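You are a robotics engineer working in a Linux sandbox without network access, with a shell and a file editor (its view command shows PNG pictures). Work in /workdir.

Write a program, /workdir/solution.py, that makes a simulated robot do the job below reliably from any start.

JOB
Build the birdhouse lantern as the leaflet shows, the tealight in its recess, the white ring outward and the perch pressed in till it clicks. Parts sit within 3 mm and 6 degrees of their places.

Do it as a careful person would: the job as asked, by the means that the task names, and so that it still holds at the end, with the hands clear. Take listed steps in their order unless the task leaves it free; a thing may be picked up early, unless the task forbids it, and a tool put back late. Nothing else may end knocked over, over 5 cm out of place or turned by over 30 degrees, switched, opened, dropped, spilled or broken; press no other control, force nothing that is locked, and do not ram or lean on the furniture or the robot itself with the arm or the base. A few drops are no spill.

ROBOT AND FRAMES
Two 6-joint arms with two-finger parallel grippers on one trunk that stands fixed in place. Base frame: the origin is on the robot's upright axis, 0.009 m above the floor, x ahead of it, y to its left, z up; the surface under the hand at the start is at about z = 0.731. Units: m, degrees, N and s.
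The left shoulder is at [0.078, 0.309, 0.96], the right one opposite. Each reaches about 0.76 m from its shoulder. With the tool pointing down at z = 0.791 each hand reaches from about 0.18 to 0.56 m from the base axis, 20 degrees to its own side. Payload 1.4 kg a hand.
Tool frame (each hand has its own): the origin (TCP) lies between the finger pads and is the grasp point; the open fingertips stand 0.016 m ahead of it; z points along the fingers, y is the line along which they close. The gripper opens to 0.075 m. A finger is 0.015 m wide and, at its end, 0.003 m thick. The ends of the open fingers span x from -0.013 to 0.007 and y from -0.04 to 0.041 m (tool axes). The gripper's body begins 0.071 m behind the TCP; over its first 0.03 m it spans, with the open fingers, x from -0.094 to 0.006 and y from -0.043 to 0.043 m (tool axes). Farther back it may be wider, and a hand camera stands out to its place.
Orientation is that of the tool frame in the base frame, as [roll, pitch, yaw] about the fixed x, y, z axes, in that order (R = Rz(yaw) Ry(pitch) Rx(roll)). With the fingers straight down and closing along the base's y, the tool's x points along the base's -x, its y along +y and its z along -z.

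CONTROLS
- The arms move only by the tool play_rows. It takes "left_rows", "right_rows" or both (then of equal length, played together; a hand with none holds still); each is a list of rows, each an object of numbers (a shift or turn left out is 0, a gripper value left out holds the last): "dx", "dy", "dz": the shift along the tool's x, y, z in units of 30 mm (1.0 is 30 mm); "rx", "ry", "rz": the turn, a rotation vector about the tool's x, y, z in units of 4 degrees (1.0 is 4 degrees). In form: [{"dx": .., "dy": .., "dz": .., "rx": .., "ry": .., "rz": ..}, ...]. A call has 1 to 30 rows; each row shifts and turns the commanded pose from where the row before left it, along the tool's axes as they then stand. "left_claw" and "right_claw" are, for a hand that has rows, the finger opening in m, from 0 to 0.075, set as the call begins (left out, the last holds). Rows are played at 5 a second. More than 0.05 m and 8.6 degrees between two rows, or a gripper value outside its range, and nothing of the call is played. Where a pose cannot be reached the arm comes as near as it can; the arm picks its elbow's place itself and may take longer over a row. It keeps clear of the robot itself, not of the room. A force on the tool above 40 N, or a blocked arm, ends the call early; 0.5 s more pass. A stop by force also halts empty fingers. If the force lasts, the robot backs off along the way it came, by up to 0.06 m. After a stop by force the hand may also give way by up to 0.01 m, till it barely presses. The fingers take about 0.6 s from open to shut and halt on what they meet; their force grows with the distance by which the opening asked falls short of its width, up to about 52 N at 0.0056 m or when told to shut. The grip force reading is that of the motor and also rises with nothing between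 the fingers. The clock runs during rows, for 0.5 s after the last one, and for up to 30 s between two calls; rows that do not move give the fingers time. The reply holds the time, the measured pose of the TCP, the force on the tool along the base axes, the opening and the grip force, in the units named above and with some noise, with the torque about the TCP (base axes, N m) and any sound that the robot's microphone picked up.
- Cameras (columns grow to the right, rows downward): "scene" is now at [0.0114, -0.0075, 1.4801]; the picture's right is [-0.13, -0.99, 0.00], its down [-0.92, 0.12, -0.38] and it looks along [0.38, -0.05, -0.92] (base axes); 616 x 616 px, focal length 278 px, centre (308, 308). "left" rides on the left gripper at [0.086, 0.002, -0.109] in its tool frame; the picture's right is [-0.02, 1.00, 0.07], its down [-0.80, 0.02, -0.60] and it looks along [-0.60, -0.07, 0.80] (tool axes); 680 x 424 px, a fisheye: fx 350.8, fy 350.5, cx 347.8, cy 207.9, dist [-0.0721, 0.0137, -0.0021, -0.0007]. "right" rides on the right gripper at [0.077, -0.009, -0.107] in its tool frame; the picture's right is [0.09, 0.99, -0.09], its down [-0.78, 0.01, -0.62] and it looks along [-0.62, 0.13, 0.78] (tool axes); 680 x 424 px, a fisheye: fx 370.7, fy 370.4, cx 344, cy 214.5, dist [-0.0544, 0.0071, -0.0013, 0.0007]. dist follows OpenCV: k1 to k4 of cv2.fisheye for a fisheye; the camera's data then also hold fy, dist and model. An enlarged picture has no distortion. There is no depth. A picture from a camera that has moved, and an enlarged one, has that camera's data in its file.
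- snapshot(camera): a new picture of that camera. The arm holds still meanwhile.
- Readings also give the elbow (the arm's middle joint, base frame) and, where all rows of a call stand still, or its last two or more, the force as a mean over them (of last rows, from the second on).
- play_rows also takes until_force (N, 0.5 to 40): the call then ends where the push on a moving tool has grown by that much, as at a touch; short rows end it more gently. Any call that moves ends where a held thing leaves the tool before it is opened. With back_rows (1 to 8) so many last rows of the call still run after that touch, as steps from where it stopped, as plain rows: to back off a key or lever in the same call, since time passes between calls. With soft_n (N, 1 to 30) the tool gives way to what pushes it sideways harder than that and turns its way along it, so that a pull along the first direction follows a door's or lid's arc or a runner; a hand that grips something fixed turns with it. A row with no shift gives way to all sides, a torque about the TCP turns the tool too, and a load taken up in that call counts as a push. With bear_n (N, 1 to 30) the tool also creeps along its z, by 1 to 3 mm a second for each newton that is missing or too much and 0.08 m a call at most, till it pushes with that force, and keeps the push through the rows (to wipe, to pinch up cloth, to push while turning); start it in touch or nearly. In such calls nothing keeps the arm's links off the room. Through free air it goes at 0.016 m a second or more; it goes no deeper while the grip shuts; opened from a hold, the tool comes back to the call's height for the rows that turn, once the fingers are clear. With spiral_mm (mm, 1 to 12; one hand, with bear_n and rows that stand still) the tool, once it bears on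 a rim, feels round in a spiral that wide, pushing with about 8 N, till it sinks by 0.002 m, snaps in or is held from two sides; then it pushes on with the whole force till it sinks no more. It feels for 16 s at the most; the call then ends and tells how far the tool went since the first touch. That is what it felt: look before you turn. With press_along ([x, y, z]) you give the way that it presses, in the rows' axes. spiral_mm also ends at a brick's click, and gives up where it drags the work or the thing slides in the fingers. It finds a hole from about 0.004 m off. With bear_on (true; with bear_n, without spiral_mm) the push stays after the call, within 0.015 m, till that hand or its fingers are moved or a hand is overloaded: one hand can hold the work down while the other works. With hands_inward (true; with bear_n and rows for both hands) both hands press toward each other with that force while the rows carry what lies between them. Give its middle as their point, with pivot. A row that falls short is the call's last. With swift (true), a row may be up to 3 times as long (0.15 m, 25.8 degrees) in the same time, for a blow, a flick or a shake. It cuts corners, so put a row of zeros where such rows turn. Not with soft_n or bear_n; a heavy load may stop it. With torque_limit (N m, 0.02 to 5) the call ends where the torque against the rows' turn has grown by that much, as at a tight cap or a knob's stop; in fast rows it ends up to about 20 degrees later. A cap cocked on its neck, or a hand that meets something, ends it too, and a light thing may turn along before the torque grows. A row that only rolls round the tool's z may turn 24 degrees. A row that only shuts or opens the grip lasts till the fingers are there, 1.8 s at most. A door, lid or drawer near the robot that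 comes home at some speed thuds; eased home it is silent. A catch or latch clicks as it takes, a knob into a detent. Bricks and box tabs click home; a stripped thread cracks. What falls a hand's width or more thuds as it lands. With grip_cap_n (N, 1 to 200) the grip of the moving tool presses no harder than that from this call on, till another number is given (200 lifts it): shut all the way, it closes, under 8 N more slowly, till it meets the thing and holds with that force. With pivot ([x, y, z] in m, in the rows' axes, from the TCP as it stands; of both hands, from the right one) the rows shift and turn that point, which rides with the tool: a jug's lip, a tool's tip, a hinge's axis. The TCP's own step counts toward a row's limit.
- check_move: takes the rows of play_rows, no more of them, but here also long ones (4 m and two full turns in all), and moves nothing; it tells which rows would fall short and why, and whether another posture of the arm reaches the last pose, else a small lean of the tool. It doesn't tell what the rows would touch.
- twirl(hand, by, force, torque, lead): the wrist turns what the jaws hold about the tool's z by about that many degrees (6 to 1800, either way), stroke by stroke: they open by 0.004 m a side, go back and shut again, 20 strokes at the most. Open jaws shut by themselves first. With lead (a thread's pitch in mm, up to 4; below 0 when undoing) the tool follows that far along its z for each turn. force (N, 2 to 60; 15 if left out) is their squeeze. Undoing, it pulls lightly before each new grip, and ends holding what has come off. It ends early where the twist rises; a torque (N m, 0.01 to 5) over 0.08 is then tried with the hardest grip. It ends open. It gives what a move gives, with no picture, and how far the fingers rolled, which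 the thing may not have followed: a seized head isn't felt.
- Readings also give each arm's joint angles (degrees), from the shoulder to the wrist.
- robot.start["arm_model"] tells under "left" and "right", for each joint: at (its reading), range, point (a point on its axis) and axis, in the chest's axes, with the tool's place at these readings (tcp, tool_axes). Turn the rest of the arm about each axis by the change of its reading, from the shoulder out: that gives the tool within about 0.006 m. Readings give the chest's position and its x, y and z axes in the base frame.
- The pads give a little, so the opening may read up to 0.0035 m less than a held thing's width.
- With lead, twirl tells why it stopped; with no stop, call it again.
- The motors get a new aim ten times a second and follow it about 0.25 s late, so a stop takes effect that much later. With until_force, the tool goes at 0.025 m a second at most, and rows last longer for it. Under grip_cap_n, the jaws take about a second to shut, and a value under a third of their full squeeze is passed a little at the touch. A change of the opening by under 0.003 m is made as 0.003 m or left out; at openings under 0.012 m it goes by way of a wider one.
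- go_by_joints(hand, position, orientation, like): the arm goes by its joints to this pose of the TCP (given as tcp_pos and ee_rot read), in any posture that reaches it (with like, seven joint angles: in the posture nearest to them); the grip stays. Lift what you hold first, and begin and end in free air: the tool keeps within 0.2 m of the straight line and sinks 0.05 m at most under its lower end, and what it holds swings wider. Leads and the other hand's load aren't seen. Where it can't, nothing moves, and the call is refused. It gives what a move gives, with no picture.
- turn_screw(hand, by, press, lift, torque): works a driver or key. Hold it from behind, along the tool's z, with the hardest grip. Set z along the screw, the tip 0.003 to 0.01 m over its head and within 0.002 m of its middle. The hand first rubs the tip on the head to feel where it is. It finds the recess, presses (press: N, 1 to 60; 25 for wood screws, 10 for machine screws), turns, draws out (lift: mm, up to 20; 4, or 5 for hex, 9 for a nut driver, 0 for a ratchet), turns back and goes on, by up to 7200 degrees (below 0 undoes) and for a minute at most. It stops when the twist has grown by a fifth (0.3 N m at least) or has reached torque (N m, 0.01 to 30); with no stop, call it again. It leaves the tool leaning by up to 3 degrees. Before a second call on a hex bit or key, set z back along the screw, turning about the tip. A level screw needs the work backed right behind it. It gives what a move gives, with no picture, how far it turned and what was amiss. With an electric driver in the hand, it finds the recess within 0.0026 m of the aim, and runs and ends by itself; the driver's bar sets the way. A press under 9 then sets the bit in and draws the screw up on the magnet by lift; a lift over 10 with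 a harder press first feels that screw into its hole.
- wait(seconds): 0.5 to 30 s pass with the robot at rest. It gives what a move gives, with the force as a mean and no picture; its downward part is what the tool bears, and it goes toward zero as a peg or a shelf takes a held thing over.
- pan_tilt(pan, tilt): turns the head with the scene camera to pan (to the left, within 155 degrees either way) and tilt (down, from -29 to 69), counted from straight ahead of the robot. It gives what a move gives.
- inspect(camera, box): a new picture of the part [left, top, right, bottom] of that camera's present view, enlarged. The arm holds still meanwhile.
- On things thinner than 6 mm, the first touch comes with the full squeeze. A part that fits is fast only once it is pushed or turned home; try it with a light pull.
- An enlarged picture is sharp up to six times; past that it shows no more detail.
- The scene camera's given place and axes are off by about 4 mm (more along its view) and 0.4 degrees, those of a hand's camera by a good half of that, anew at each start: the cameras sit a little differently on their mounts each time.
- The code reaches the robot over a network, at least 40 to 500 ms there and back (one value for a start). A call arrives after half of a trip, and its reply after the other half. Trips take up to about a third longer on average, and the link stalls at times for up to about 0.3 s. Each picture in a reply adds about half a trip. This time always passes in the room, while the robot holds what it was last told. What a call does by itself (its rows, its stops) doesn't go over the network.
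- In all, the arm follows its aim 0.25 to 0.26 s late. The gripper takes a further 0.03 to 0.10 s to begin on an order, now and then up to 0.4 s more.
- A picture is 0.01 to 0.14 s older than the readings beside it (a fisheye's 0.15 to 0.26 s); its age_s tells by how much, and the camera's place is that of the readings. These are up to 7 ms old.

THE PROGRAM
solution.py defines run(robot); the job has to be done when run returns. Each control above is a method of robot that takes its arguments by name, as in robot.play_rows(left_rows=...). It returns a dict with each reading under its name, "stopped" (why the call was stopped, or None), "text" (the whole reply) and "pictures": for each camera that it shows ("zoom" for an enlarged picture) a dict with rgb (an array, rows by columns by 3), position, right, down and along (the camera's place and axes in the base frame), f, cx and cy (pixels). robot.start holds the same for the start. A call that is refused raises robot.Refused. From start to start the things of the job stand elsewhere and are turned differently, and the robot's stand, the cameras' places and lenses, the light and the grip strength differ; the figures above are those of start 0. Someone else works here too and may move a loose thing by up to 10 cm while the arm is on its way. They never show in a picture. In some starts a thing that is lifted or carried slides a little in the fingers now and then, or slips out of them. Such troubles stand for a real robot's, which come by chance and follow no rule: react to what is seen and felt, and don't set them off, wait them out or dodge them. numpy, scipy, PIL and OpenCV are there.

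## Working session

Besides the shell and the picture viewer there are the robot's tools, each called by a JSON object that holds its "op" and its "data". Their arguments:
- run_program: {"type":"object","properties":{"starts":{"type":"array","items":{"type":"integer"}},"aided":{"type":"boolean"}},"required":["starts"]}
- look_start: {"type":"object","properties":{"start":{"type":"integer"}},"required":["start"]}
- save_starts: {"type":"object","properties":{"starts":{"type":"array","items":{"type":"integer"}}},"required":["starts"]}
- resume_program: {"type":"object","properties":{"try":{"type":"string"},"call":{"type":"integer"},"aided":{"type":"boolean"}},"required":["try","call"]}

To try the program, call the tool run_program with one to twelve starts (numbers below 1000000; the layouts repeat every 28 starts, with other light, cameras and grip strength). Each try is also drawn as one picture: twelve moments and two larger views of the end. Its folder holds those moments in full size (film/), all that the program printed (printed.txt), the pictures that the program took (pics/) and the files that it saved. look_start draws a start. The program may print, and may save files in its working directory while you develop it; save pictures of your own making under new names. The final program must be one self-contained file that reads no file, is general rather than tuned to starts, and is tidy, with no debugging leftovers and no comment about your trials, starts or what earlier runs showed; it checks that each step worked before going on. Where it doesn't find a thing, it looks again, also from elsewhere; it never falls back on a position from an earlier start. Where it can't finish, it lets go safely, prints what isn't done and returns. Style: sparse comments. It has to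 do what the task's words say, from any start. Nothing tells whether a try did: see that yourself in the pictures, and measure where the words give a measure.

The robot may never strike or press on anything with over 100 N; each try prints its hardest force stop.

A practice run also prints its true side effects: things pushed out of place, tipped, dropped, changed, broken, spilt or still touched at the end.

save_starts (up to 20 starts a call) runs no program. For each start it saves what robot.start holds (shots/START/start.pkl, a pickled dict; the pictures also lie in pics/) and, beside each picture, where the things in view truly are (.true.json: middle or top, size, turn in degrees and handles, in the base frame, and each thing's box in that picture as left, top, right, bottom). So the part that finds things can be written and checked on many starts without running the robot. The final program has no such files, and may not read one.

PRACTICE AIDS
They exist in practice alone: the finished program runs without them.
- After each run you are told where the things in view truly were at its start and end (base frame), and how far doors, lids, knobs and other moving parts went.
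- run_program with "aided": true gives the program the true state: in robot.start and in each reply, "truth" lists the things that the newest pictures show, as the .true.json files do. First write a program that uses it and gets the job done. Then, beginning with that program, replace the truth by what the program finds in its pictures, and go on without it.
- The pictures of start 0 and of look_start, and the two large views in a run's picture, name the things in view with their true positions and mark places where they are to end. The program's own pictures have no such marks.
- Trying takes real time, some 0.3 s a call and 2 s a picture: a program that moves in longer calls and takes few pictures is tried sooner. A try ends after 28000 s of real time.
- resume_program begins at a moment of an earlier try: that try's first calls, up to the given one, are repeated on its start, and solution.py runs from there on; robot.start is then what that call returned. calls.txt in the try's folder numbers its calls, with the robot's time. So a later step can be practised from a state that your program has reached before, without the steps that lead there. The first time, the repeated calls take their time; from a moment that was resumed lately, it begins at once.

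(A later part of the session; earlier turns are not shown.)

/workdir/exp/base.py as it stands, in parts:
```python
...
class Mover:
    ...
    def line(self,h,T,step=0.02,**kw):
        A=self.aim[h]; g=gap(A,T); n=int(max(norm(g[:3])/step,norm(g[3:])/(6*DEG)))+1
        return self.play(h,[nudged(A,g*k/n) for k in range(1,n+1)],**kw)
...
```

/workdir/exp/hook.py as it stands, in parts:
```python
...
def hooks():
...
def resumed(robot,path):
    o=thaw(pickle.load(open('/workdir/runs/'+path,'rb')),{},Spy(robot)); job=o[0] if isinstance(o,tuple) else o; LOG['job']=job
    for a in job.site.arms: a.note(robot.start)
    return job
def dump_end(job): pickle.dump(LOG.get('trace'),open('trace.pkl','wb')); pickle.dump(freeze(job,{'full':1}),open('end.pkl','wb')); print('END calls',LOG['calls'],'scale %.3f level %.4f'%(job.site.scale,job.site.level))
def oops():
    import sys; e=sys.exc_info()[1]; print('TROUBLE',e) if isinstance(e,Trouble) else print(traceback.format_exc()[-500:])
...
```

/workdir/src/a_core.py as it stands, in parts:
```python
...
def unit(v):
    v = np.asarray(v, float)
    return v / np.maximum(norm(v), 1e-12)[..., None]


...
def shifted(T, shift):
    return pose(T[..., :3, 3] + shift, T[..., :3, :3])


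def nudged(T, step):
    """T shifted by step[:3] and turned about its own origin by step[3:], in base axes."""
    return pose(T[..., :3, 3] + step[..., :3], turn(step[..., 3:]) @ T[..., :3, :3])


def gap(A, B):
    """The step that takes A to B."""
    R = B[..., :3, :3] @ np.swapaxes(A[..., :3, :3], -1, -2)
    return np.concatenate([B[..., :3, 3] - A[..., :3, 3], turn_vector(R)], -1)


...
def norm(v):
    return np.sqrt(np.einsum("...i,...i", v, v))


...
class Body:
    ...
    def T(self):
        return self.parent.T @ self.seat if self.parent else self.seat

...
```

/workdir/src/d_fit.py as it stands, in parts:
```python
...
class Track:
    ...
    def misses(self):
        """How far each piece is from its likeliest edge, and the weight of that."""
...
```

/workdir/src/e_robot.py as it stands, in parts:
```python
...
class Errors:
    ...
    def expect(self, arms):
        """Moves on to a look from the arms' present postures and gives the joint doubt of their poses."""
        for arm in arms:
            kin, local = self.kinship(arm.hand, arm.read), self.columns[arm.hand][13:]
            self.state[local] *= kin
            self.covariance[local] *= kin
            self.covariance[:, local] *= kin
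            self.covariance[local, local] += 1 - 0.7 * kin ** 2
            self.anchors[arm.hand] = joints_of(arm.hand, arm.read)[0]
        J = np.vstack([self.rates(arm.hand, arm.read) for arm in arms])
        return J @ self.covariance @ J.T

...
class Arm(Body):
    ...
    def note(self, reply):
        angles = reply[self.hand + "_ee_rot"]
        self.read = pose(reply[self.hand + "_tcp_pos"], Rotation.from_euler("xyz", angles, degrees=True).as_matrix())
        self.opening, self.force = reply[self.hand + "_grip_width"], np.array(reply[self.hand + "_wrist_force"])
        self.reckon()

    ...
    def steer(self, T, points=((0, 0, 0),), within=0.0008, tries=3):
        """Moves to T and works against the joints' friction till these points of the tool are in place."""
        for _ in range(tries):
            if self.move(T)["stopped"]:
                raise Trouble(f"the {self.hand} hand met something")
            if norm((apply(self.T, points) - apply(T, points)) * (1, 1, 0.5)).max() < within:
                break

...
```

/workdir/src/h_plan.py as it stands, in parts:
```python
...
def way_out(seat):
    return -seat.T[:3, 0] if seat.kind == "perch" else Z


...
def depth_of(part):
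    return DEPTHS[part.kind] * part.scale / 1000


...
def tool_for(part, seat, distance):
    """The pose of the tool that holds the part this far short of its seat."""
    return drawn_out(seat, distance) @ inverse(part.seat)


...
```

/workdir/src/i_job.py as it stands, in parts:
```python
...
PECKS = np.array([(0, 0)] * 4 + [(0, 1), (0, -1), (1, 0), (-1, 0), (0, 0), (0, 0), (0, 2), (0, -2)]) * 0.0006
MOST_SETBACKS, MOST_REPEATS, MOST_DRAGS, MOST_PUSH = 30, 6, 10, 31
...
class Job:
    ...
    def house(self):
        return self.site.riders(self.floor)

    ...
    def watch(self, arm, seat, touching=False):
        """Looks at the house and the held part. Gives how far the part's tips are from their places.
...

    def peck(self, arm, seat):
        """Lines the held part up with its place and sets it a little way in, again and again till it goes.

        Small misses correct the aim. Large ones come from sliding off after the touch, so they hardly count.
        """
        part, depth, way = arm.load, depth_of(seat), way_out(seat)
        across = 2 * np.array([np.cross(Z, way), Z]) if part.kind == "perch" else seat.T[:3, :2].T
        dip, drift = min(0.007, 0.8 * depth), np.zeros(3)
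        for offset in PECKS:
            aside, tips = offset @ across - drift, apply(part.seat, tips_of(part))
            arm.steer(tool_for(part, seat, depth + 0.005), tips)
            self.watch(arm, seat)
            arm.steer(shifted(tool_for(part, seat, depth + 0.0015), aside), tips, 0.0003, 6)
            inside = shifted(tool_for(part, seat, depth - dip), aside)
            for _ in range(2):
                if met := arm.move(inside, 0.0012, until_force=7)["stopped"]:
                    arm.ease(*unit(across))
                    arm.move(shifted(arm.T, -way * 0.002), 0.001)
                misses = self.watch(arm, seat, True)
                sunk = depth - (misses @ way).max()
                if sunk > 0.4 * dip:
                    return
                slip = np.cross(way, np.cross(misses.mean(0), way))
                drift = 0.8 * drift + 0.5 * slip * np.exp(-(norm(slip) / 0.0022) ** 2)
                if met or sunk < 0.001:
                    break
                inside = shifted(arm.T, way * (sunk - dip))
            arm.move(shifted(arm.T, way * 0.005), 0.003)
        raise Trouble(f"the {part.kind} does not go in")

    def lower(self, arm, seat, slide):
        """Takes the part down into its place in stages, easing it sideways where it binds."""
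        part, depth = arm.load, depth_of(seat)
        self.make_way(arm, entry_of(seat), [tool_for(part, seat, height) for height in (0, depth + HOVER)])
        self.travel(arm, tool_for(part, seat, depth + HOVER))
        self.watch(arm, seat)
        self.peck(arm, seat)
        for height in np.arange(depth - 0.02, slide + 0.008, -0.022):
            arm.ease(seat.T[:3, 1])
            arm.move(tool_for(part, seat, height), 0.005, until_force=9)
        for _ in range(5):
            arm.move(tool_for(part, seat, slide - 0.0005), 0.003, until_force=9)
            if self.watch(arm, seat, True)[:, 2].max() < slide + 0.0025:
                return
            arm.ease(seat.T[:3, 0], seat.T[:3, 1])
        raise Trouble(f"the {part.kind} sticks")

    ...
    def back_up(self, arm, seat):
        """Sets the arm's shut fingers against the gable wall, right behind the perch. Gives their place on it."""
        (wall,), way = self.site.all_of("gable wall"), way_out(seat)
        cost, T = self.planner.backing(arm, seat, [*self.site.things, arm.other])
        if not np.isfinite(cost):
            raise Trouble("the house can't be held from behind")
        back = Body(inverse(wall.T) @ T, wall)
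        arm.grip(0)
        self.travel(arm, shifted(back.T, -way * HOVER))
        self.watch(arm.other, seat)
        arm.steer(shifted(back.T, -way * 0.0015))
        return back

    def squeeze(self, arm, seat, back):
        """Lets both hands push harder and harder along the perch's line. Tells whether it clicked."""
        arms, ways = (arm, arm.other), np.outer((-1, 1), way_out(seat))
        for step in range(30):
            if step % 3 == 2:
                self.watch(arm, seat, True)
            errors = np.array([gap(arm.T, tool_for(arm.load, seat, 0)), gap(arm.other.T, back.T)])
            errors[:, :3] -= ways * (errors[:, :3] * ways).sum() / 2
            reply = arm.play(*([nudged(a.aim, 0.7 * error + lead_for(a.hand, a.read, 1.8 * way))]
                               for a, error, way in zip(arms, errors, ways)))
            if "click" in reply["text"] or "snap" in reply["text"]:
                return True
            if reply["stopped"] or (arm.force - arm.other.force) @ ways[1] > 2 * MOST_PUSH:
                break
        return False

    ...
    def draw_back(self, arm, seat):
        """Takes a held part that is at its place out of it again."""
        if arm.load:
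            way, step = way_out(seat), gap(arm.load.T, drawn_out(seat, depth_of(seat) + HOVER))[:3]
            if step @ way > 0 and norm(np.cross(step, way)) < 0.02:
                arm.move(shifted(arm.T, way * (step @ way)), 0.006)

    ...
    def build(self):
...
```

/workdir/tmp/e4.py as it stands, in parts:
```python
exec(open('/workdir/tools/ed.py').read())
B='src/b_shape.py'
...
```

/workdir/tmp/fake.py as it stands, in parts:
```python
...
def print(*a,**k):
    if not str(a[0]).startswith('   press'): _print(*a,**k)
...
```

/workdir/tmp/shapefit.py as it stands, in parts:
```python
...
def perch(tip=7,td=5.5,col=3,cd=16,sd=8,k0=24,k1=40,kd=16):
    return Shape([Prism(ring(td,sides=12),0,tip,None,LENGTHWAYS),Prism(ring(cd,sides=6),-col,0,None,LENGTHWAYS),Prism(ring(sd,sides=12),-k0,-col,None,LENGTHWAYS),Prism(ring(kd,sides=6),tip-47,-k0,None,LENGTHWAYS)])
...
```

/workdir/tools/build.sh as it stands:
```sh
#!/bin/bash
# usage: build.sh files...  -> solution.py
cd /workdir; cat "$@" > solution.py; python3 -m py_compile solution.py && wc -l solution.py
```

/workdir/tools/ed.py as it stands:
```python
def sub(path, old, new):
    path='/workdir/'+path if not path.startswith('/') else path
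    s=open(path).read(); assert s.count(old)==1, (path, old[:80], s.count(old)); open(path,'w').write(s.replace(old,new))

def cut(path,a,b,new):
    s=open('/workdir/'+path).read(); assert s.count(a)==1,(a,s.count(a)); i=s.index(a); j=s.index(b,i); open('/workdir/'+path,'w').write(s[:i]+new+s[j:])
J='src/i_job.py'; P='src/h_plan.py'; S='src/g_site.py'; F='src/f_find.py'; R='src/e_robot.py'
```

```bash
cd /workdir && python3 - <<'E'
exec(open('tools/ed.py').read())
sub(R,'''            for arm in arms:
                arm.note(reply)
                if arm in legs:
                    arm.aim = arm.read if cut else legs[arm][-1]
''','''            for arm in arms:
                lead = gap(arm.read, arm.aim)
                arm.note(reply)
                arm.aim = nudged(arm.read, lead) if arm not in legs else arm.read if cut else legs[arm][-1]
''')
sub(J,'''    def peck(self, arm, seat):
        """Lines the held part up with its place and sets it a little way in, again and again till it goes.

        Small misses correct the aim. Large ones come from sliding off after the touch, so they hardly count.
        """
        part, depth, way = arm.load, depth_of(seat), way_out(seat)
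        across = 2 * np.array([np.cross(Z, way), Z]) if part.kind == "perch" else seat.T[:3, :2].T
        dip, drift = min(0.007, 0.8 * depth), np.zeros(3)
        for offset in PECKS:
''','''    def peck(self, arm, seat, back=None):
        """Lines the held part up with its place and sets it a little way in, again and again till it goes.

        Misses correct the aim. On a rim, large ones come from sliding off after the touch, so they hardly count.
        For a level push, the other hand stays at its place on the back of the house.
        """
        part, depth, way = arm.load, depth_of(seat), way_out(seat)
        across = 2 * np.array([np.cross(Z, way), Z]) if back else seat.T[:3, :2].T
        dip, drift = min(0.007, 0.8 * depth), np.zeros(3)
        for offset in PECKS:
            if back:
                arm.other.steer(shifted(back.T, -way * 0.0015))
''')
sub(J,'''                if sunk > 0.4 * dip:
                    return
                slip = np.cross(way, np.cross(misses.mean(0), way))
                drift = 0.8 * drift + 0.5 * slip * np.exp(-(norm(slip) / 0.0022) ** 2)
''','''                if sunk > (0.6 if back else 0.4) * dip:
                    return
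                slip = np.cross(way, np.cross(misses.mean(0), way))
                drift = 0.8 * drift + slip * (0.65 if back else 0.5 * np.exp(-(norm(slip) / 0.0022) ** 2))
''')
sub(J,'''        """Sets the arm's shut fingers against the gable wall, right behind the perch. Gives their place on it."""''',
      '''        """Takes the arm's shut fingers to the gable wall, right behind the perch. Gives their place on it."""''')
sub(J,'''        arm.steer(shifted(back.T, -way * 0.0015))
        return back
''','''        return back
''')
sub(J,'''            self.peck(arm, seat)
            clicked''','''            self.peck(arm, seat, back)
            clicked''')
cut(J,'''        """Lets both hands push harder''','''            errors[:, :3] -= ways''','''        """Lets both hands push harder and harder along the perch's line. Tells whether it clicked.

        The wrist gives way unseen by the readings, so the hand is steered back before the perch swivels in the fingers.
        """
        arms, ways = (arm, arm.other), np.outer((-1, 1), way_out(seat))
        swivel, give = unit(np.cross(ways[1], arm.T[:3, 1])), 0.0
        for step in range(30):
            if step and step % 2 == 0:
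                (miss,) = self.watch(arm, seat, True)
                if step > 2 and miss @ ways[1] > 0.55 * depth_of(seat):
                    break
                give += 0.7 * (miss @ swivel - np.clip(miss @ swivel, -0.0012, 0.0012))
            errors = np.array([gap(arm.T, shifted(tool_for(arm.load, seat, 0), -give * swivel)), gap(arm.other.T, back.T)])
''')
E
cat exp/t5.py; ls runs/068_start389/job*.pkl runs/066_start319/job*.pkl | tr '\n' ' '; cat /tmp/bash_jobs.1000/a3e3137ce3ca/stdout | sed -n '12,14p' | cut -c1-250; grep -n "PLAN.*perch" runs/066_start319/log.txt
```

```text
def run(robot):
    hooks(); job=resumed(robot,'066_start323/job745.pkl'); s=job.site
    old=Arm.grip
    def grip(arm,o,*a):
        if o==0 and arm.other.load:
            p=arm.other.load; s.look([p],s.arms,True,[p])
            for w in (0.03,0.024):
                old(arm,w); print('w',arm.opening)
            s.look([p],s.arms,True,[p])
            r=old(arm,o,*a); s.look([p],s.arms,True,[p]); return r
        return old(arm,o,*a)
    Arm.grip=grip
    job.planner.flops=list(job.planner.flops)
    try: job.step('bird')
    except Exception: oops()
    dump_end(job)
runs/066_start319/job017.pkl runs/066_start319/job034.pkl runs/066_start319/job044.pkl runs/066_start319/job082.pkl runs/066_start319/job139.pkl runs/066_start319/job194.pkl runs/066_start319/job243.pkl runs/066_start319/job329.pkl runs/066_start319/job406.pkl runs/066_start319/job450.pkl runs/066_start319/job493.pkl runs/066_start319/job558.pkl runs/066_start319/job578.pkl runs/066_start319/job590.pkl runs/066_start319/job636.pkl runs/066_start319/job645.pkl runs/066_start319/job650.pkl runs/066_start319/job663.pkl runs/066_start319/job677.pkl runs/066_start319/job725.pkl runs/066_start319/job763.pkl runs/066_start319/job803.pkl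 runs/068_start389/job017.pkl runs/068_start389/job072.pkl runs/068_start389/job087.pkl runs/068_start389/job1094.pkl runs/068_start389/job1096.pkl runs/068_start389/job1097.pkl runs/068_start389/job1106.pkl runs/068_start389/job1323.pkl runs/068_start389/job194.pkl runs/068_start389/job248.pkl runs/068_start389/job305.pkl runs/068_start389/job393.pkl runs/068_start389/job411.pkl runs/068_start389/job420.pkl runs/068_start389/job481.pkl runs/068_start389/job593.pkl runs/068_start389/job685.pkl runs/068_start389/job729.pkl runs/068_start389/job739.pkl runs/068_start389/job821.pkl runs/068_start389/job831.pkl runs/068_start389/job833.pkl runs/068_start389/job845.pkl runs/068_start389/job856.pkl runs/068_start389/job867.pkl runs/068_start389/job878.pkl 179:PLAN c558 t1203 cpu114 perch 6.9 right [[-31.0, 0.0, 0.0]] pitch 0 0 skew 0/0 slide 0.0 [ 360. -250.] RELAY
186:PLAN c578 t1233 cpu115 perch 3.5 left [[-31.0, 0.0, 0.0]] pitch 40 40 skew 0/0 slide 0 [ 0. -2.] 
209:PLAN c645 t1417 cpu122 perch 2.4 left [[-35.0, -0.0, 3.0]] pitch 23 40 skew 0/0 slide 0 [ 0. -2.] 
212:PLAN c650 t1430 cpu123 perch 7.4 left [[-31.0, -0.0, -1.0]] pitch 44 25 skew 0/0 slide 0.0 [ 310. -200.] RELAY
215:PLAN c663 t1464 cpu135 perch 5.6 left [[-31.0, 0.0, 0.0]] pitch 40 40 skew 0/0 slide 0 [ 0. -2.] 
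```

```bash
cd /workdir && tail -4 tmp/o1 | cut -c1-300; ps aux | grep fake | head -3
```

```text
9 en:l0.0(20,20) ga:l0.1(30,30) pe:r3.4(40,40) seen0.97 12s
10 SHOVE(floo by low l0.0: -28 28 -22) en:r7.6(60,60 sk-20/6) ga:r4.6(70,70 sk0/6) pe:r_5.4(20,20) pe:l3.4(40,40) seen0.97 307s
11 SHOVE(floo by low r0.0: -80 0 -22) en:r1.0(20,20 sk0/6) ga:r0.4(40,40) pe:l_8.2(-20,-20) pe:l3.4(40,40) seen0.97 164s
12 SHOVE(floo by low l0.0: 0 -40 22) en:l1.8(50,50) ga:l4.6(70,70 sk0/6 sl10) pe:r3.3(40,40) seen0.97 140s
agent     1902  0.0  0.1   5260  4216 ?        S    15:24   0:00 /bin/bash tools/fake.sh ent gab per all
agent     2279  0.0  0.0   4320  2664 ?        S    15:48   0:00 grep fake
```

```bash
cd /workdir && grep -A8 "SHOVE c[0-9]* floor" runs/0[56]*/log.txt | grep -E "SHOVE|shoved|Setback" | cut -c1-130; cat > exp/t6.py <<'E'
def run(robot):
    hooks(); p='068_start389/job729.pkl' if robot.start['time']>WHICH else '066_start319/job578.pkl'
    job=resumed(robot,p); job.order=job.order[:6]; job.mishaps=(Trouble,); globals().update(MOST_SETBACKS=3,MOST_REPEATS=2)
    try: job.build()
    except Exception: oops()
    dump_end(job)
E
sed -n 729p runs/068_start389/calls.txt; sed -n 578p runs/066_start319/calls.txt
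```

```text
runs/060_start66/log.txt:SHOVE c634 floor low l 0.0 (-28 28 -22)
runs/060_start66/log.txt-shoved (-29 27 -21)
runs/060_start82/log.txt:SHOVE c416 floor low r 0.0 (0 -80 -22)
runs/060_start82/log.txt-shoved (1 -81 -22)
runs/062_start206/log.txt:SHOVE c452 floor low l 0.0 (-28 28 -22)
runs/062_start206/log.txt-shoved (-29 27 -22)
runs/062_start207/log.txt:SHOVE c515 floor low r 0.0 (-40 0 -22)
runs/062_start207/log.txt-shoved (-38 -10 -20)
runs/065_start270/log.txt:SHOVE c233 floor pos l 2.0 (57 -57 0)
runs/065_start270/log.txt-shoved (60 -55 -1)
runs/065_start270/log.txt-SHOVE c260 wall rack gab r 5.0 (-90 0 -45)
runs/065_start276/log.txt:SHOVE c403 floor low r 0.0 (57 -57 -0)
runs/065_start276/log.txt-shoved (56 -54 -0)
runs/068_start375/log.txt:SHOVE c500 floor low r 0.0 (-80 0 0)
runs/068_start375/log.txt-shoved (-69 -8 2)
729 895.5 s inspect
578 727.7 s inspect
```

```bash
cd /workdir && cat > exp/t6.py <<'E'
def run(robot):
    hooks(); blind=robot.start['time']>800; p='068_start389/job729.pkl' if blind else '066_start319/job578.pkl'
    job=resumed(robot,p); job.order=job.order[:6]; job.mishaps=(Trouble,); globals().update(MOST_SETBACKS=3,MOST_REPEATS=2)
    old=Job.peck
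    def peck(s,arm,seat,back=None):
        for k in range(3*blind):
            old(s,arm,seat,back); print('ENTERED'); s.draw_back(arm,seat)
        old(s,arm,seat,back); print('ENTERED')
    Job.peck=peck
    try: job.build()
    except Exception: oops()
    dump_end(job)
E
tools/build.sh src/*.py exp/hook.py exp/t6.py; kill -- -$(cat /tmp/bash_jobs.1000/a3e3137ce3ca/pid) 2>/dev/null; tail -1 tmp/o1 | cut -c1-200
```

```text
2918 solution.py
12 SHOVE(floo by low l0.0: 0 -40 22) en:l1.8(50,50) ga:l4.6(70,70 sk0/6 sl10) pe:r3.3(40,40) seen0.97 140s
```

{"op": "resume_program", "data": {"try": "068_start389", "call": 729}}

```text
start 389: the program ran to its end; ended at 1107 s after 192 calls; force stops 0; side effects: none; picture: runs/069_start389/film.png
truly, at the start (base frame, m): birdhouse floor middle [0.501, -0.07, 0.744], turned -130.0 degrees; corner post middle [0.53, 0.083, 0.79], turned 111.0 degrees; corner post middle [0.498, 0.147, 0.79], turned 123.0 degrees; corner post middle [0.588, 0.113, 0.79], turned -153.0 degrees; corner post middle [0.556, 0.177, 0.79], turned 118.0 degrees; entrance wall middle [0.485, -0.259, 0.808], turned -119.0 degrees; low wall middle [0.425, -0.226, 0.784], turned -118.0 degrees; low wall middle [0.366, -0.331, 0.784], turned 61.0 degrees; gable wall middle [0.427, -0.365, 0.808], turned -119.0 degrees; roof middle [0.709, 0.014, 0.776], turned 69.0 degrees; wooden bird middle [0.444, 0.037, 0.761], turned 52.0 degrees; battery tealight middle [0.524, -0.415, 0.755], turned 178.0 degrees; perch middle [0.306, -0.012, 0.743], turned -121.0 degrees; bead handle middle [0.236, -0.532, 0.752], turned -30.0 degrees; bead handle middle [0.344, -0.468, 0.752], turned -3.0 degrees; napkin holder middle [0.127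, -0.396, 0.748], turned -132.0 degrees
truly, at the end (base frame, m): birdhouse floor middle [0.501, -0.071, 0.744], turned -132.0 degrees; corner post middle [0.503, -0.001, 0.79], turned 49.0 degrees; corner post middle [0.431, -0.081, 0.79], turned 136.0 degrees; corner post middle [0.499, -0.142, 0.79], turned -132.0 degrees; corner post middle [0.571, -0.061, 0.79], turned -42.0 degrees; entrance wall middle [0.535, -0.101, 0.819], turned 48.0 degrees; low wall middle [0.537, -0.031, 0.796], turned 139.0 degrees; low wall middle [0.464, -0.111, 0.796], turned 139.0 degrees; gable wall middle [0.467, -0.04, 0.819], turned -132.0 degrees; roof middle [0.709, 0.014, 0.776], turned 69.0 degrees; wooden bird middle [0.444, 0.037, 0.761], turned 52.0 degrees; perch middle [0.55, -0.115, 0.796], turned 47.0 degrees; bead handle middle [0.236, -0.532, 0.752], turned -30.0 degrees; napkin holder middle [0.127, -0.396, 0.748], turned -132.0 degrees; bead handle middle [0.344, -0.468, 0.752], turned -3.0 degrees; leaflet middle [0.224, -0.821, 0.86], turned -131.0 degrees
```

```bash
cd /workdir; awk '/^ L/{v=$3} /miss/{print v, $0} /ENTER|snap|Setback|TROUB|END/{print}' runs/069_start389/log.txt | grep -v "^slr" | cut -c1-120
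```

```text
lr    miss [-0.3, -0.4, -2.6] [0.4, -0.4, 0.3] [2, -1, 4]
lr    miss [-0.2, -0.6, -6.4] [0.6, -0.1, 0.3] [2, -2, 3]
ENTERED
lr    miss [-0.3, -0.5, -1.5] [0.6, 0.3, 0.3] [0, -1, 0]
lr    miss [-0.1, -0.2, -6.5] [0.6, 0.5, 0.2] [2, -2, 4]
ENTERED
lr    miss [0.4, -0.1, -6.6] [1.0, 0.6, 0.0] [1, -1, 1]
ENTERED
lr    miss [0.5, -2.3, -0.2] [0.7, -0.2, 0.3] [2, -1, 4]
lr    miss [-1.5, -1.7, -1.6] [0.3, 0.2, 0.1] [1, -2, 3]
lr    miss [-0.1, -4.4, 1.3] [1.9, -0.2, 0.1] [1, -1, 6]
lr    miss [-0.8, 2.3, -0.3] [0.2, -0.0, -0.2] [0, -2, 1]
lr    miss [-0.8, -1.4, 0.0] [0.6, 0.1, 0.3] [2, -1, 3]
lr    miss [0.3, 1.4, -2.5] [0.5, 0.2, 0.0] [2, -2, 4]
lr    miss [0.4, -0.5, -6.3] [0.6, 0.2, -0.3] [2, -2, 2]
ENTERED
lr    miss [0.2, 0.0, -6.3] [2.0, 1.0, -0.0] [1, -2, 4]
lr    miss [-0.2, -0.4, -6.4] [0.9, 1.0, 0.0] [0, -1, 8]
lr    miss [-0.2, -0.9, -6.6] [0.0, 0.4, 0.2] [-1, 0, 9]
  !c176 heard: snap
END calls 192 scale 1.076 level 0.7321
```

{"op": "resume_program", "data": {"try": "066_start319", "call": 578}}

```text
start 319: the program ran to its end; ended at 807 s after 70 calls; force stops 0; side effects: none; picture: runs/070_start319/film.png
truly, at the start (base frame, m): birdhouse floor middle [0.522, -0.152, 0.74], turned -120.0 degrees; corner post middle [0.567, 0.176, 0.781], turned 163.0 degrees; corner post middle [0.627, 0.154, 0.781], turned 76.0 degrees; corner post middle [0.547, 0.122, 0.781], turned -22.0 degrees; corner post middle [0.607, 0.1, 0.781], turned 160.0 degrees; entrance wall middle [0.581, -0.353, 0.797], turned -120.0 degrees; low wall middle [0.527, -0.322, 0.776], turned 60.0 degrees; low wall middle [0.474, -0.416, 0.776], turned 60.0 degrees; gable wall middle [0.527, -0.447, 0.797], turned -120.0 degrees; roof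 middle [0.395, 0.042, 0.768], turned -89.0 degrees; wooden bird middle [0.687, -0.15, 0.756], turned -157.0 degrees; battery tealight middle [0.729, 0.08, 0.75], turned 162.0 degrees; perch middle [0.326, -0.185, 0.739], turned -88.0 degrees; warp roller middle [0.437, 0.338, 0.749], turned -3.0 degrees; bead cup middle [0.44, 0.466, 0.743], turned -124.0 degrees; napkin holder middle [0.308, -0.6, 0.745], turned -102.0 degrees
truly, at the end (base frame, m): birdhouse floor middle [0.52, -0.157, 0.74], turned -128.0 degrees; corner post middle [0.458, -0.171, 0.781], turned 142.0 degrees; corner post middle [0.517, -0.094, 0.781], turned 54.0 degrees; corner post middle [0.523, -0.22, 0.781], turned -126.0 degrees; corner post middle [0.582, -0.143, 0.781], turned -38.0 degrees; entrance wall middle [0.488, -0.133, 0.807], turned -128.0 degrees; low wall middle [0.49, -0.195, 0.786], turned -38.0 degrees; low wall middle [0.549, -0.118, 0.786], turned -37.0 degrees; gable wall middle [0.552, -0.181, 0.807], turned -128.0 degrees; roof middle [0.395, 0.042, 0.768], turned -89.0 degrees; wooden bird middle [0.687, -0.15, 0.756], turned -157.0 degrees; perch middle [0.474, -0.122, 0.786], turned -128.0 degrees; napkin holder middle [0.308, -0.6, 0.745], turned -102.0 degrees
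```

```bash
cd /workdir; cut -c1-220 runs/070_start319/log.txt | tail -24
```

```text
PLAN c0 t850 cpu1 perch 3.5 left [[-31.0, 0.0, 0.0]] pitch 40 40 skew 0/0 slide 0 [ 0. -2.] 
 L1 c6 sl per96 l[-1.3 1.7 -2.8 | 0.5 0.2 0.1] per[0.3 -0.5 0.1 | -0.0 0.0 -0.2]
 L2 c8 l per94
  grip c12 13.9 mm 54.5 N
 L3 c14 l per*89 per*[-1.0 1.1 -0.0 | -0.8 -0.3 -0.6]
 L4 c18 slr flo94 gab88 ent98 low84 low87 pos97 pos97 pos95 pos92 tea82 per*79 l[0.7 1.1 -1.8 | 0.4 -0.2 0.1] per*[0.3 -0.3 0.0 | 0.1 -0.3 -0.3]
  grip c20 0.0 mm 42.1 N
 L5 c24 slr flo94 gab92 ent91 low68 low76 pos97 pos98 pos98 pos96 tea68 per*84 l[0.7 2.1 1.0 | 0.2 -0.3 0.5] r[0.4 1.7 0.5 | -0.1 0.6 -0.8]
   miss [-1.1, 0.4, 23.4] [0.1, 0.6, -0.4] [1, 1, 0]
 L6 c31 slr flo92 gab92 ent83 low64 low81 pos97 pos97 pos95 pos93 tea70 per*84 r[0.1 -1.8 -1.0 | -0.0 0.1 -0.3]
   miss [0.8, -1.0, 5.3] [0.3, -0.2, 0.0] [0, 1, 0]
 L7 c40 lr flo97 gab93 ent80 low65 low82 pos96 pos96 pos96 pos96 tea72 per*84
   miss [0.0, 0.5, -3.7] [0.3, 0.3, 0.0] [-1, 1, 4]
ENTERED
 L8 c44 lr flo92 gab89 ent75 low65 low82 pos96 pos94 pos96 pos91 tea74 per*78 l[-2.4 -0.9 -0.4 | -0.2 0.4 -0.2]
   miss [1.4, 0.6, -5.9] [-0.1, 2.1, -0.3] [-2, 2, 8]
 L9 c48 lr flo97 gab89 ent77 low67 low78 pos95 pos97 pos92 pos93 tea78 per*76 l[-4.1 0.5 -1.2 | 0.3 0.6 0.0] r[3.1 -0.3 0.5 | 0.0 -0.7 0.2]
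   miss [0.0, -1.4, -5.0] [-0.0, 2.1, -0.3] [-2, 1, 12]
 L10 c52 lr flo96 gab88 ent80 low65 low77 pos95 pos96 pos92 pos95 tea68 per*62 l[-5.2 1.5 -1.4 | 0.5 0.7 0.1] r[3.9 -1.4 0.8 | 0.1 -0.8 0.1]
   miss [0.2, -2.2, -4.9] [-0.2, 2.3, -0.4] [0, 3, 8]
  !c54 heard: snap
 L11 c60 lr flo96 gab88 ent94 low65 low81 pos96 pos98 pos97 pos86 per93 tea75 l[-1.8 1.0 -0.5 | 0.0 0.2 0.8] r[0.0 5.6 1.6 | -0.1 -0.5 1.0] flo[0.1 -2.2 0.1 | 0.0 -0.0 -1.6] per[0.2 -0.2 0.1 | -0.3 -1.3 0.1]
END calls 70 scale 0.960 level 0.7273
```

```bash
cd /workdir && cp -r src old/src_v14 && cat src/f_find.py; cat tmp/t390.py
```

```text
# ---------------------------------------------------------------- finding things on the bench

# the colour by which a thing is spotted, and the width of that patch (m)
PATCHES = {"floor": ("brown", 0.12), "roof": ("red", 0.12), "bird": ("blue", 0.022), "perch": ("red", 0.015),
           "tealight": ("white", 0.034), "gable wall": ("green", 0.06), "entrance wall": ("yellow", 0.06),
           "low wall": ("teal", 0.06)}
FLAT = [(90, 0, 0), (-90, 0, 0)]
RESTS = {"tealight": [(0, 0, 0), (90, 0, 0), (137, 0, 0)], "roof": [(0, 0, 0), *FLAT, (0, 135, 0), (0, -135, 0)],
         "post": [*FLAT, (0, 0, 0), (180, 0, 0)], "bird": [(0, 0, 0), *FLAT], "perch": [(0, 0, 0)]} | dict.fromkeys(WALLS, FLAT[:1])
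HALF_TURN = np.diag([-1.0, -1, 1, 1])
FINE = (2, 1.2, 0.7, 0.4)
FOUND, LIKELY, SURE, CERTAIN = 0.48, 0.6, 0.7, 0.8


def overhead(views, f=700):
    """Joins pictures of the scene camera into one that looks straight down."""
    right = unit(views[0].T[:3, 0] * (1, 1, 0))
    R, size = np.column_stack([right, np.cross(-Z, right), -Z]), (int(1.8 * f), int(1.25 * f))
    centre, rgb = (size[0] / 2, size[1] + 0.12 * f), np.zeros((*size[::-1], 3), np.uint8)

    def lens(focal, middle):
        return np.array([[focal, 0, middle[0]], [0, focal, middle[1]], [0, 0, 1]])

    for view in views:
        H = lens(f, centre) @ R.T @ view.T[:3, :3] @ np.linalg.inv(lens(view.f[0], view.centre))
        cv2.warpPerspective(view.rgb, H, size, rgb, borderMode=cv2.BORDER_TRANSPARENT)
    return View(rgb, pose(views[0].origin, R), f, centre)


def likeness(tracks):
    """How well fitted tracks agree with their pictures in edges and in colour, from 0 to 1."""
    tracks = [t for t in tracks if len(t.edges)]
    total = sum(t.extent for t in tracks)
    return sum(t.support * (0.4 + 0.6 * t.paint()) * t.extent for t in tracks) / (total + 0.005)


def spread_of(part, sigmas):
    """A doubt along the part's own axes if it has a seat, and along those of the bench if it lies free."""
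    return part.doubt(sigmas, None if part.parent else pose(part.middle))


def best_first(scored):
    return sorted(scored, key=lambda entry: -entry[0])


def surest(scored, name, least=FOUND):
    if not scored or best_first(scored)[0][0] < least:
        raise Trouble(f"the {name} is not in sight")
    return best_first(scored)[0][1:]


def on_face(leaflet, across=range(-200, 201, 20), up=range(20, 301, 20)):
    return leaflet.place(grid(across, up, [0]) @ LEAFLET_FACE / 1000)


def colours_at(view, points):
    return sample(view.rgb, view.project(points)[None])[0]


def print_marks(view, leaflet):
    """How much a leaflet's face looks like paper with a bold title, from 0 to 1."""
    paper = np.median(colours_at(view, on_face(leaflet)), 0) + 1
    rim = np.mean(norm(colours_at(view, on_face(leaflet, up=(14, 150, 286))) / paper - 1) < 0.25)
    title = colours_at(view, on_face(leaflet, range(-200, 0, 2), (298, 303, 308))).reshape(5, -1, 3)
    ink = np.median((title.max(-1) < 0.72 * paper.max()).mean(1))
    return min(ink / 0.25, (1 - ink) / 0.2, 1) * min(rim / 0.7, 1) * (paper.min() > 0.68 * paper.max())


def find_leaflets(view, level, shown):
    """The leaflets, which stand side by side. They hide neither each other nor the things that are shown."""
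    found, leaflets = [], []
    for u, v, swing in grid(np.linspace(0.06, 0.94, 9), np.linspace(0.3, 0.55, 4), (-45, -15, 15, 45)):
        foot = view.on_level(view.size * (u, v), level)
        part = Part("leaflet", upright(foot, np.arctan2(foot[1], foot[0]) + (swing - 90) * DEG))
        found.append((search(view, [part], part, part.doubt([40, 40, 20, 0, 0, 7]), (), 60), part))
    found = [(search(view, [p], p, p.doubt([12, 12, 20, 0, 0, 3]), (), 130) * print_marks(view, p), p)
             for _, p in best_first(found)[:60]]
    for score, part in best_first(found):
        part.rescale((view.origin[2] - level) / (view.origin[2] - part.origin[2]), view.origin)
        apart = all(abs(p.local(part.origin)[0]) > 0.44 for p in leaflets) and norm(part.origin[:2]) > 0.5
        marks = np.concatenate([(p.middle + 4 * p.corners) / 5 for p in shown] + [on_face(p) for p in leaflets])
        plain = view.sees(part.middle) and not part.hides(marks, view.origin).any()
        if score > 0.26 and apart and plain:
            leaflets.append(part)
    return leaflets


def resting(kind, scale):
    """The poses in which a part can lie on the bench, the usual one first."""
    R = turn(np.array(RESTS[kind]) * DEG)
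    ends = SHAPES[kind].edges[:, 0] + np.array([1, -1])[:, None, None] * SHAPES[kind].edges[:, 1]
    return pose(-(ends.reshape(-1, 3) @ R[:, 2].T).min(0)[:, None] * Z * scale, R)


def in_sight(view, points, blockers):
    hidden = [blocker.hides(points.reshape(-1, 3), view.origin).reshape(points.shape[:-1]) for blocker in blockers]
    return view.sees(points) & ~np.any(hidden, 0)


def face_ring(wall, views, blockers):
    """Turns the entrance wall round if the pictures so far show its white ring on the other face. Tells whether it did."""
    for view in views:
        facing = -unit(wall.local(view.origin) - Z * 0.072)[1]
        band, paint = (wall.place(np.c_[ring(size, (0, 72)), np.full(24, 2.6 * np.sign(facing))] @ SIDEWAYS / 1000)
                       for size in (35, 52))
        shown = in_sight(view, band, blockers) & view.sees(paint)
        band, paint = (sample(view.rgb, view.project(points)[None]) for points in (band, paint))
        shown &= paint_map(paint, "yellow")[0] > 0.5
        pale = band[0].min(1) / (band[0].max(1) + 1.0) - paint[0].min(1) / (paint[0].max(1) + 1.0)
        weight = facing * abs(facing) * (abs(facing) * view.density(wall.middle) > 300)
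        wall.signs = wall.signs - Y * weight * np.where(pale > 0.2, 1, -1)[shown].sum()
    if wrong := wall.signs[1] > 0.15:
        wall.seat, wall.signs = wall.seat @ HALF_TURN, -wall.signs
    return wrong


def face_grooves(post, views, blockers):
    """Turns a post by quarters till its grooves are where the pictures so far show them. Tells whether it did."""
    across = np.array([-6.2, 6.2, -1.6, -0.8, 0, 0.8, 1.6])[:, None]
    for view, face in itertools.product(views, (X, Y, -X, -Y)):
        stripe = np.linspace(6 * Z, 74 * Z, 12) + 10.3 * face
        notch = np.linspace(7 * face, 8.6 * face, 3) + 80.3 * Z
        for line, normal in ((stripe, face), (notch, Z)):
            facing = unit(post.local(view.origin) - line[1] / 1000) @ normal
            if facing > max(0.25, 500 / view.density(post.middle)):
                points = post.place((line[:, None] + across * np.cross(Z, face)) / 1000)
                colours = sample(view.rgb, view.project(points))[in_sight(view, points, blockers).all(1)] + 8.0
                contrast = abs(np.log(colours[:, 2:, None] / colours[:, None, :2])).mean(-1).min(-1).max(-1)
                post.signs = post.signs + face * np.clip(contrast / 0.24 - 1, -1, 1).sum()
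    turns = turn(np.arange(4)[:, None] * Z * np.pi / 2)
    k = (turns @ (X + Y) @ post.signs + (2, 0, 0, 0)).argmax()
    post.seat, post.signs = post.seat @ pose(R=turns[k]), post.signs @ turns[k]
    return k > 0


FACINGS = {"post": face_grooves, "entrance wall": face_ring}


class Clutter(Body):
    """The brightly painted pieces of other kits that a survey shows, taken as low lumps."""

    def __init__(self, survey):
        super().__init__(np.eye(4))
        view, self.top = survey.map.shrunk(0.25), survey.level + 0.034
        painted = paint_map(view.rgb, "red") + paint_map(view.rgb, "teal") > 0.9
        points = view.on_level(np.argwhere(painted)[:, ::-1], survey.level + 0.015)
        for blocker, offset in itertools.product(survey.blockers, np.c_[ring(0.02, sides=5), np.full(5, -0.014)]):
            points = points[~blocker.hides(points + offset, view.origin) & (blocker.distance(points) > 0.015)]
        self.tree = KDTree(points[:, :2])

    def distance(self, points):
        found = points[..., 2] - self.top
        low = found < 0.03
        found[low] = np.maximum(found[low], self.tree.query(points[low, :2], distance_upper_bound=0.07)[0] - 0.004)
        return found


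def changes(now, then):
    """A picture that is white where two pictures from one place differ by more than their exposure."""
    ratio = np.log(np.divide(*(cv2.GaussianBlur(view.rgb + 30.0, (0, 0), 2) for view in (now, then))))
    return View(np.uint8(255 * (abs(ratio - np.median(ratio, (0, 1))) > 0.06)), now.seat, now.f, now.centre)


class Traces:
    """Where a lost part may lie: near the kit, and hidden from the scene camera or changed since its first survey."""

    def __init__(self, site, scene, kind):
        view = self.view = overhead(list(map(changes, scene.views, site.first_survey.views))).shrunk(0.25)
        points = view.on_level(np.indices(view.size).T, scene.level + 0.024)
        suspect = (view.rgb.max(-1) > 60) | ~in_sight(view, points, scene.blockers)
        twins = [part for part in site.all_of(kind) if not part.lost]
        self.mask = cv2.dilate(np.float32(suspect), None) * site.on_bench(points, 0.2) * in_sight(view, points, twins)

    def cover(self, part, shifts=np.zeros((1, 3))):
        """The share of the part that lies in such places, for each shift of it."""
        points = 0.8 * part.place(part.shape.points[::3]) + 0.2 * part.middle
        return sample(self.mask, self.view.project(points + shifts[:, None])).mean(1)


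class Survey:
    """Pictures of the bench from one point, in which things are found. The later ones are sharper tiles of the first."""

    def __init__(self, views, level, blockers):
        self.map, self.tiles = (overhead(views), views[1:]) if views[1:] else (views[0], views)
        self.views, self.level, self.blockers, self.traces, self.size_doubt = views, level, list(blockers), None, 0.0

    def doubt(self, part, sigmas):
        """A thing of unknown size looks as if it were nearer or farther."""
        sight = np.r_[part.middle - self.map.origin, 0 * Z] * self.size_doubt
        return spread_of(part, sigmas) + np.outer(sight, sight)

    def refine(self, part, sigmas, others=(), riders=()):
        group = [part, *riders]
        tracks = [Track(tile, member, [*group, *others, *self.blockers]) for tile in self.tiles for member in group]
        fit(tracks, {part: self.doubt(part, sigmas)}, FINE)
        return likeness(tracks)

    def match(self, part, sigmas, riders=(), span=90):
        """Fits a thing, with what rides on it, from within these spreads. Gives their likeness."""
        search(self.map, [part, *riders], part, self.doubt(part, sigmas), [part, *riders, *self.blockers], span)
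        return self.refine(part, np.minimum(sigmas, (3, 3, 8, 3, 3, 3)), (), riders)

    def openness(self, part):
        """A factor that is below 1 for a match that would be mostly hidden."""
        shown = sum(Track(tile, part, [part, *self.blockers]).extent for tile in self.tiles)
        return min(1.5 * shown / max(Track(self.map, part, [part]).extent, 2 * norm(part.shape.high - part.shape.low)), 1)

    def whiteness(self, part):
        """A factor that is below 1 for a match that has no white face in the light."""
        colours = colours_at(self.map, (3 * part.place(part.shape.points) + part.middle) / 4)
        return min(0.3 + 1.6 * np.quantile(paint_map(colours[None], "white"), 0.75), 1)

    def seeds(self, part, by_colour):
        """Shifts that would put the part on each patch of its colour, or all over the bench, and their spread (mm)."""
        if by_colour:
            (colour, width), chart = PATCHES[part.kind], chart_of(self.map, 0.5)
            uv = 2 * chart.patches(colour, width * chart.view.f[0] / (self.map.origin[2] - self.level))
            painted = [solid for solid in part.shape.solids if solid.colour == colour][-1]
            mark, spread = part.place((painted.low + painted.high) @ painted.axes / 2), 5 + 160 * width
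            count = 120 if colour == "white" else 20
        else:
            pitch = 30 if self.traces else 120
            uv = grid(*(np.arange(pitch / 2, n, pitch) for n in self.map.size))
            mark, spread, count = part.middle, pitch / 4.8, len(uv)
        spots = self.map.on_level(uv, mark[2])
        near = np.min([norm((spots - arm_base(hand))[:, :2]) for hand in HANDS], 0) < 0.8
        if self.traces and near.any():
            near &= self.traces.cover(part, spots - mark) > 0.55
        return spots[near][in_sight(self.map, spots[near] + Z * 0.02, self.blockers)][:count] - mark, spread

    def distinct(self, found, count=8):
        kept = []
        for _, part in best_first(found):
            if len(kept) < count and all(norm(part.corners - p.corners).max() > 0.006 for p in kept):
                if not self.traces or self.traces.cover(part) > 0.75:
                    kept.append(part)
        return kept

    def rate(self, part, sigmas):
        score = self.match(part, sigmas, span=140)
        if part.kind in FACINGS and FACINGS[part.kind](part, self.tiles, [part, *self.blockers]):
            score = self.refine(part, sigmas)
        return score * self.openness(part) * (self.whiteness(part) if part.kind == "tealight" else 1), part

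    def find(self, kind, scale, rests=(np.eye(4),), enough=LIKELY):
        """Matches for a thing of that kind in one of these resting poses, each with its likeness, the best first."""
        models = [Part(kind, upright(Z * self.level, yaw * DEG) @ rest, scale)
                  for rest in rests for yaw in range(0, 360 if lean_of(rest) else SYMMETRY.get(kind, 360), 30)]
        matches = []
        for by_colour in (True, False) if kind in PATCHES else (False,):
            found = []
            for model in models:
                shifts, spread = self.seeds(model, by_colour)
                for part in map(model.at, shifted(model.T, shifts)):
                    doubt = self.doubt(part, [spread, spread, 0, 0, 0, 7])
                    found.append((search(self.map, [part], part, doubt, [part], 70), part))
            matches = best_first(matches + [self.rate(part, [3, 3, 0, 0, 0, 4]) for part in self.distinct(found)])
            if matches and (matches[0][0] > enough or self.traces and kind != "tealight"):
                break
        return matches

    def settle(self, part):
        """Moves a match along the line of sight till it rests on the bench or on something there."""
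        shifts = np.arange(0.08, -0.25, -0.002)[:, None] * unit(part.middle - self.map.origin)
        points = part.place(part.shape.points) + shifts[:, None]
        gaps = np.min([points[..., 2] - self.level] + [b.distance(points) + 0.002 for b in self.blockers], (0, 2))
        part.put(shifted(part.T, shifts[(gaps > -0.001).argmax()]))

    def gap_around(self, part):
        return min(blocker.distance(part.place(part.shape.points)).min() for blocker in self.blockers)

    def prop(self, part):
        """Fits a match that rests on something else."""
        part.askew = True
        for sigmas in ([4, 4, 4, 5, 5, 5], [2, 2, 2, 2, 2, 2]):
            self.settle(part)
            self.match(part, sigmas)
        self.settle(part)
        return self.rate(part, [1, 1, 1, 2, 2, 2])[0] * (self.gap_around(part) < 0.005), part

    def find_askew(self, near):
        """Matches that lie or lean on something, about where this one is."""
        if (upon := self.prop(copy.copy(near)))[0] > CERTAIN:
            return [upon]
        found, centre, reach = [], near.shape.corners.mean(0) * near.scale, 130 * norm(near.shape.high - near.shape.low)
        for R in Rotation.random(400, 0).as_matrix():
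            part = near.at(pose(near.middle - R @ centre, R))
            found.append((search(self.map, [part], part, spread_of(part, [reach, reach, 0, 9, 9, 9]), [part], 36), part))
        return [(score - 0.06, part) for score, part in (upon, *map(self.prop, self.distinct(found, 16)))]

    def sightings(self, part):
        """Batches of matches for a lost part: in its rack or old place, resting on the bench, and lying anyhow."""
        for haunt in part.haunts:
            match = Part(part.kind, haunt.seat, part.scale, haunt.parent)
            sigmas = [4, 0.3, 0, 4, 0, 0.5] if haunt.parent and part.kind in WALLS else [2, 2, 0, 0, 0, 4]
            if haunt.parent and haunt.chain[-1].kind == "floor":
                match, sigmas = part.at(haunt.T), [4, 4, 8, 4, 4, 4]
                match.askew = True
            yield [self.rate(match, sigmas)]
        level, fallen = self.find(part.kind, part.scale, resting(part.kind, part.scale)), part.middle[2] < self.level
        for k, (score, match) in enumerate(level):
            if all(norm(match.middle - other.middle) > 0.05 for _, other in level[:k]):
                room = self.gap_around(match)
                doubtful = room < (0.015 if fallen or score < LIKELY else -0.003)
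                yield [(score + (0.03 if room > -0.003 else -0.1), match)] + (self.find_askew(match) if doubtful else [])

    def stand_walls(self, rack, walls):
        """Fits a rack and then its walls, which slide and lean in their slots. Gives their likeness."""
        parts = [rack, *walls]
        search(self.map, [rack], rack, rack.doubt([3, 3, 0, 0, 0, 1.5]), [*parts, *self.blockers], 250)
        self.refine(rack, [2, 2, 0, 0, 0, 1], parts)
        for wall in walls:
            search(self.map, [wall], wall, wall.doubt([4, 0.3, 0, 4, 0, 0.5]), parts)
        return np.mean([self.refine(wall, [2, 0.4, 0, 2, 0, 0.7], parts) for wall in walls])

    def follow(self, root, riders):
        """Whether a thing is seen where it was. A rack or the floor is followed up to a hand's length."""
        homes = {part: part.seat for part in (root, *riders)}
        trials, walls = [(FOUND, homes)], riders * (root.kind == "wall rack")
        for spread, swing, yaw in [(3, 2, 0)] + [(40, 10, yaw) for yaw in (0, 40, -40) if root.kind not in RESTS]:
            if best_first(trials)[0][0] < SURE:
                root.seat = homes[root] @ upright(0 * Z, yaw * DEG)
                for wall in walls:
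                    wall.seat = pose(wall.lodged[:3, 3], np.round(wall.seat[:3, :3]))
                score = self.match(root, [spread, spread, 0, 0, 0, swing], riders)
                if walls:
                    self.stand_walls(root, walls)
                    score = self.refine(root, [1, 1, 0, 0, 0, 1], (), riders)
                trials.append((score, {part: part.seat for part in homes}))
                for part in homes:
                    part.seat = best_first(trials)[0][1][part]
        return best_first(trials)[0][0] > FOUND

    def post_rack(self, scale):
        """The rack and its posts, each turned as its grooves show."""
        found = []
        for (_, match), yaw in itertools.product(self.find("post rack", scale), (0, np.pi)):
            rack = match.at(match.T @ upright(0 * Z, yaw))
            posts = [Part("post", spot(x, y, 16, 0, scale), scale, rack) for x, y in RACK_SOCKETS]
            found.append((np.mean([self.refine(post, [1, 1, 0, 0, 0, 4], [rack, *posts]) for post in posts]), rack, posts))
        rack, posts = surest(found, "post rack")
        for post in posts:
            face_grooves(post, self.tiles, [rack, *posts, *self.blockers])
            self.refine(post, [0.5, 0.5, 0.5, 0, 0, 3], [rack, *posts])
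        return [rack, *posts]

    def wall_rack(self, scale):
        """The rack and its walls, the entrance wall turned as its white ring shows."""
        found, gables = [], self.find("gable wall", scale, [pose(Z * 0.005)], enough=0.35)
        for (_, gable), (x, y) in itertools.product(gables[:3], RACK_SLOTS):
            rack = Part("wall rack", gable.T @ inverse(spot(x, y, 5, 0, scale)), scale)
            order = (("gable wall", x, y), ("entrance wall", -x, y), ("low wall", x, -y), ("low wall", -x, -y))
            parts = [rack] + [Part(kind, spot(a, b, 5, 0, scale), scale, rack) for kind, a, b in order]
            found.append((search(self.map, parts, rack, rack.doubt([8, 8, 0, 0, 0, 4], gable.T), parts, 130), parts))
        (parts,) = surest([(self.stand_walls(parts[0], parts[1:]), parts) for _, parts in best_first(found)[:1]], "wall rack")
        face_ring(parts[2], self.tiles, parts)
        return parts

    def kit(self):
        """All of the kit, the floor first, and the leaflets. A loose part that isn't clearly seen counts as lost."""
        self.size_doubt = 0.035
        eye, (floor,) = self.map.origin, surest(self.find("floor", 0.99, enough=CERTAIN), "floor", CERTAIN)
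        self.size_doubt = 0.0
        floor.rescale((eye[2] - self.level) / (eye[2] - floor.origin[2]), eye)
        parts = [floor, *self.wall_rack(floor.scale)]
        leaflets = find_leaflets(self.views[0], self.level, parts)
        self.blockers += parts + leaflets
        parts += self.post_rack(floor.scale)
        self.blockers += parts[-5:]
        for kind in ("roof", "bird", "perch", "tealight"):
            matches = self.find(kind, floor.scale, resting(kind, floor.scale)[:1])
            score, part = matches[0] if matches else (0, Part(kind, np.eye(4), floor.scale))
            part.lost = score < LIKELY
            parts.append(part)
            self.blockers.append(part)
        return parts, leaflets
exec(open('/workdir/tools/dev.py').read())
S,L,P,sc,s=load_survey(sys.argv[1],0.74)
def f(s,kind,*a,old=Survey.find,**k):
    r=old(s,kind,*a,**k); print(kind,[(round(q,2),(p.middle*1000).round().astype(int).tolist()[:2]) for q,p in r[:8]]); return r
Survey.find=f
parts,leaf=S.kit(); print([ (l.origin*1000).round() for l in leaf], P['tealight'].middle)
t=P['tealight']; t2=copy.copy(t); t2.rescale((S.map.origin[2]-S.level)/(S.map.origin[2]-t.origin[2]),S.map.origin)
S.blockers.pop(); print(S.rate(t2,[5,5,0,0,0,4])[0],S.openness(t2),t2.middle)
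a=overlay(S.map,parts+leaf,size=1100)
ims=[overlay(S.map,[],crop=[t2],pad=40,size=360),overlay(S.map,[t2],S.blockers,crop=[t2],pad=40,size=360),overlay(S.map,[parts[-1]],crop=True,pad=40,size=360)]
mont(ims,'tmp/b.png',3); b=cv2.imread('tmp/b.png'); b=cv2.resize(b,(a.shape[1],b.shape[0]*a.shape[1]//b.shape[1])); cv2.imwrite('tmp/a.png',np.vstack([a,b]))
```

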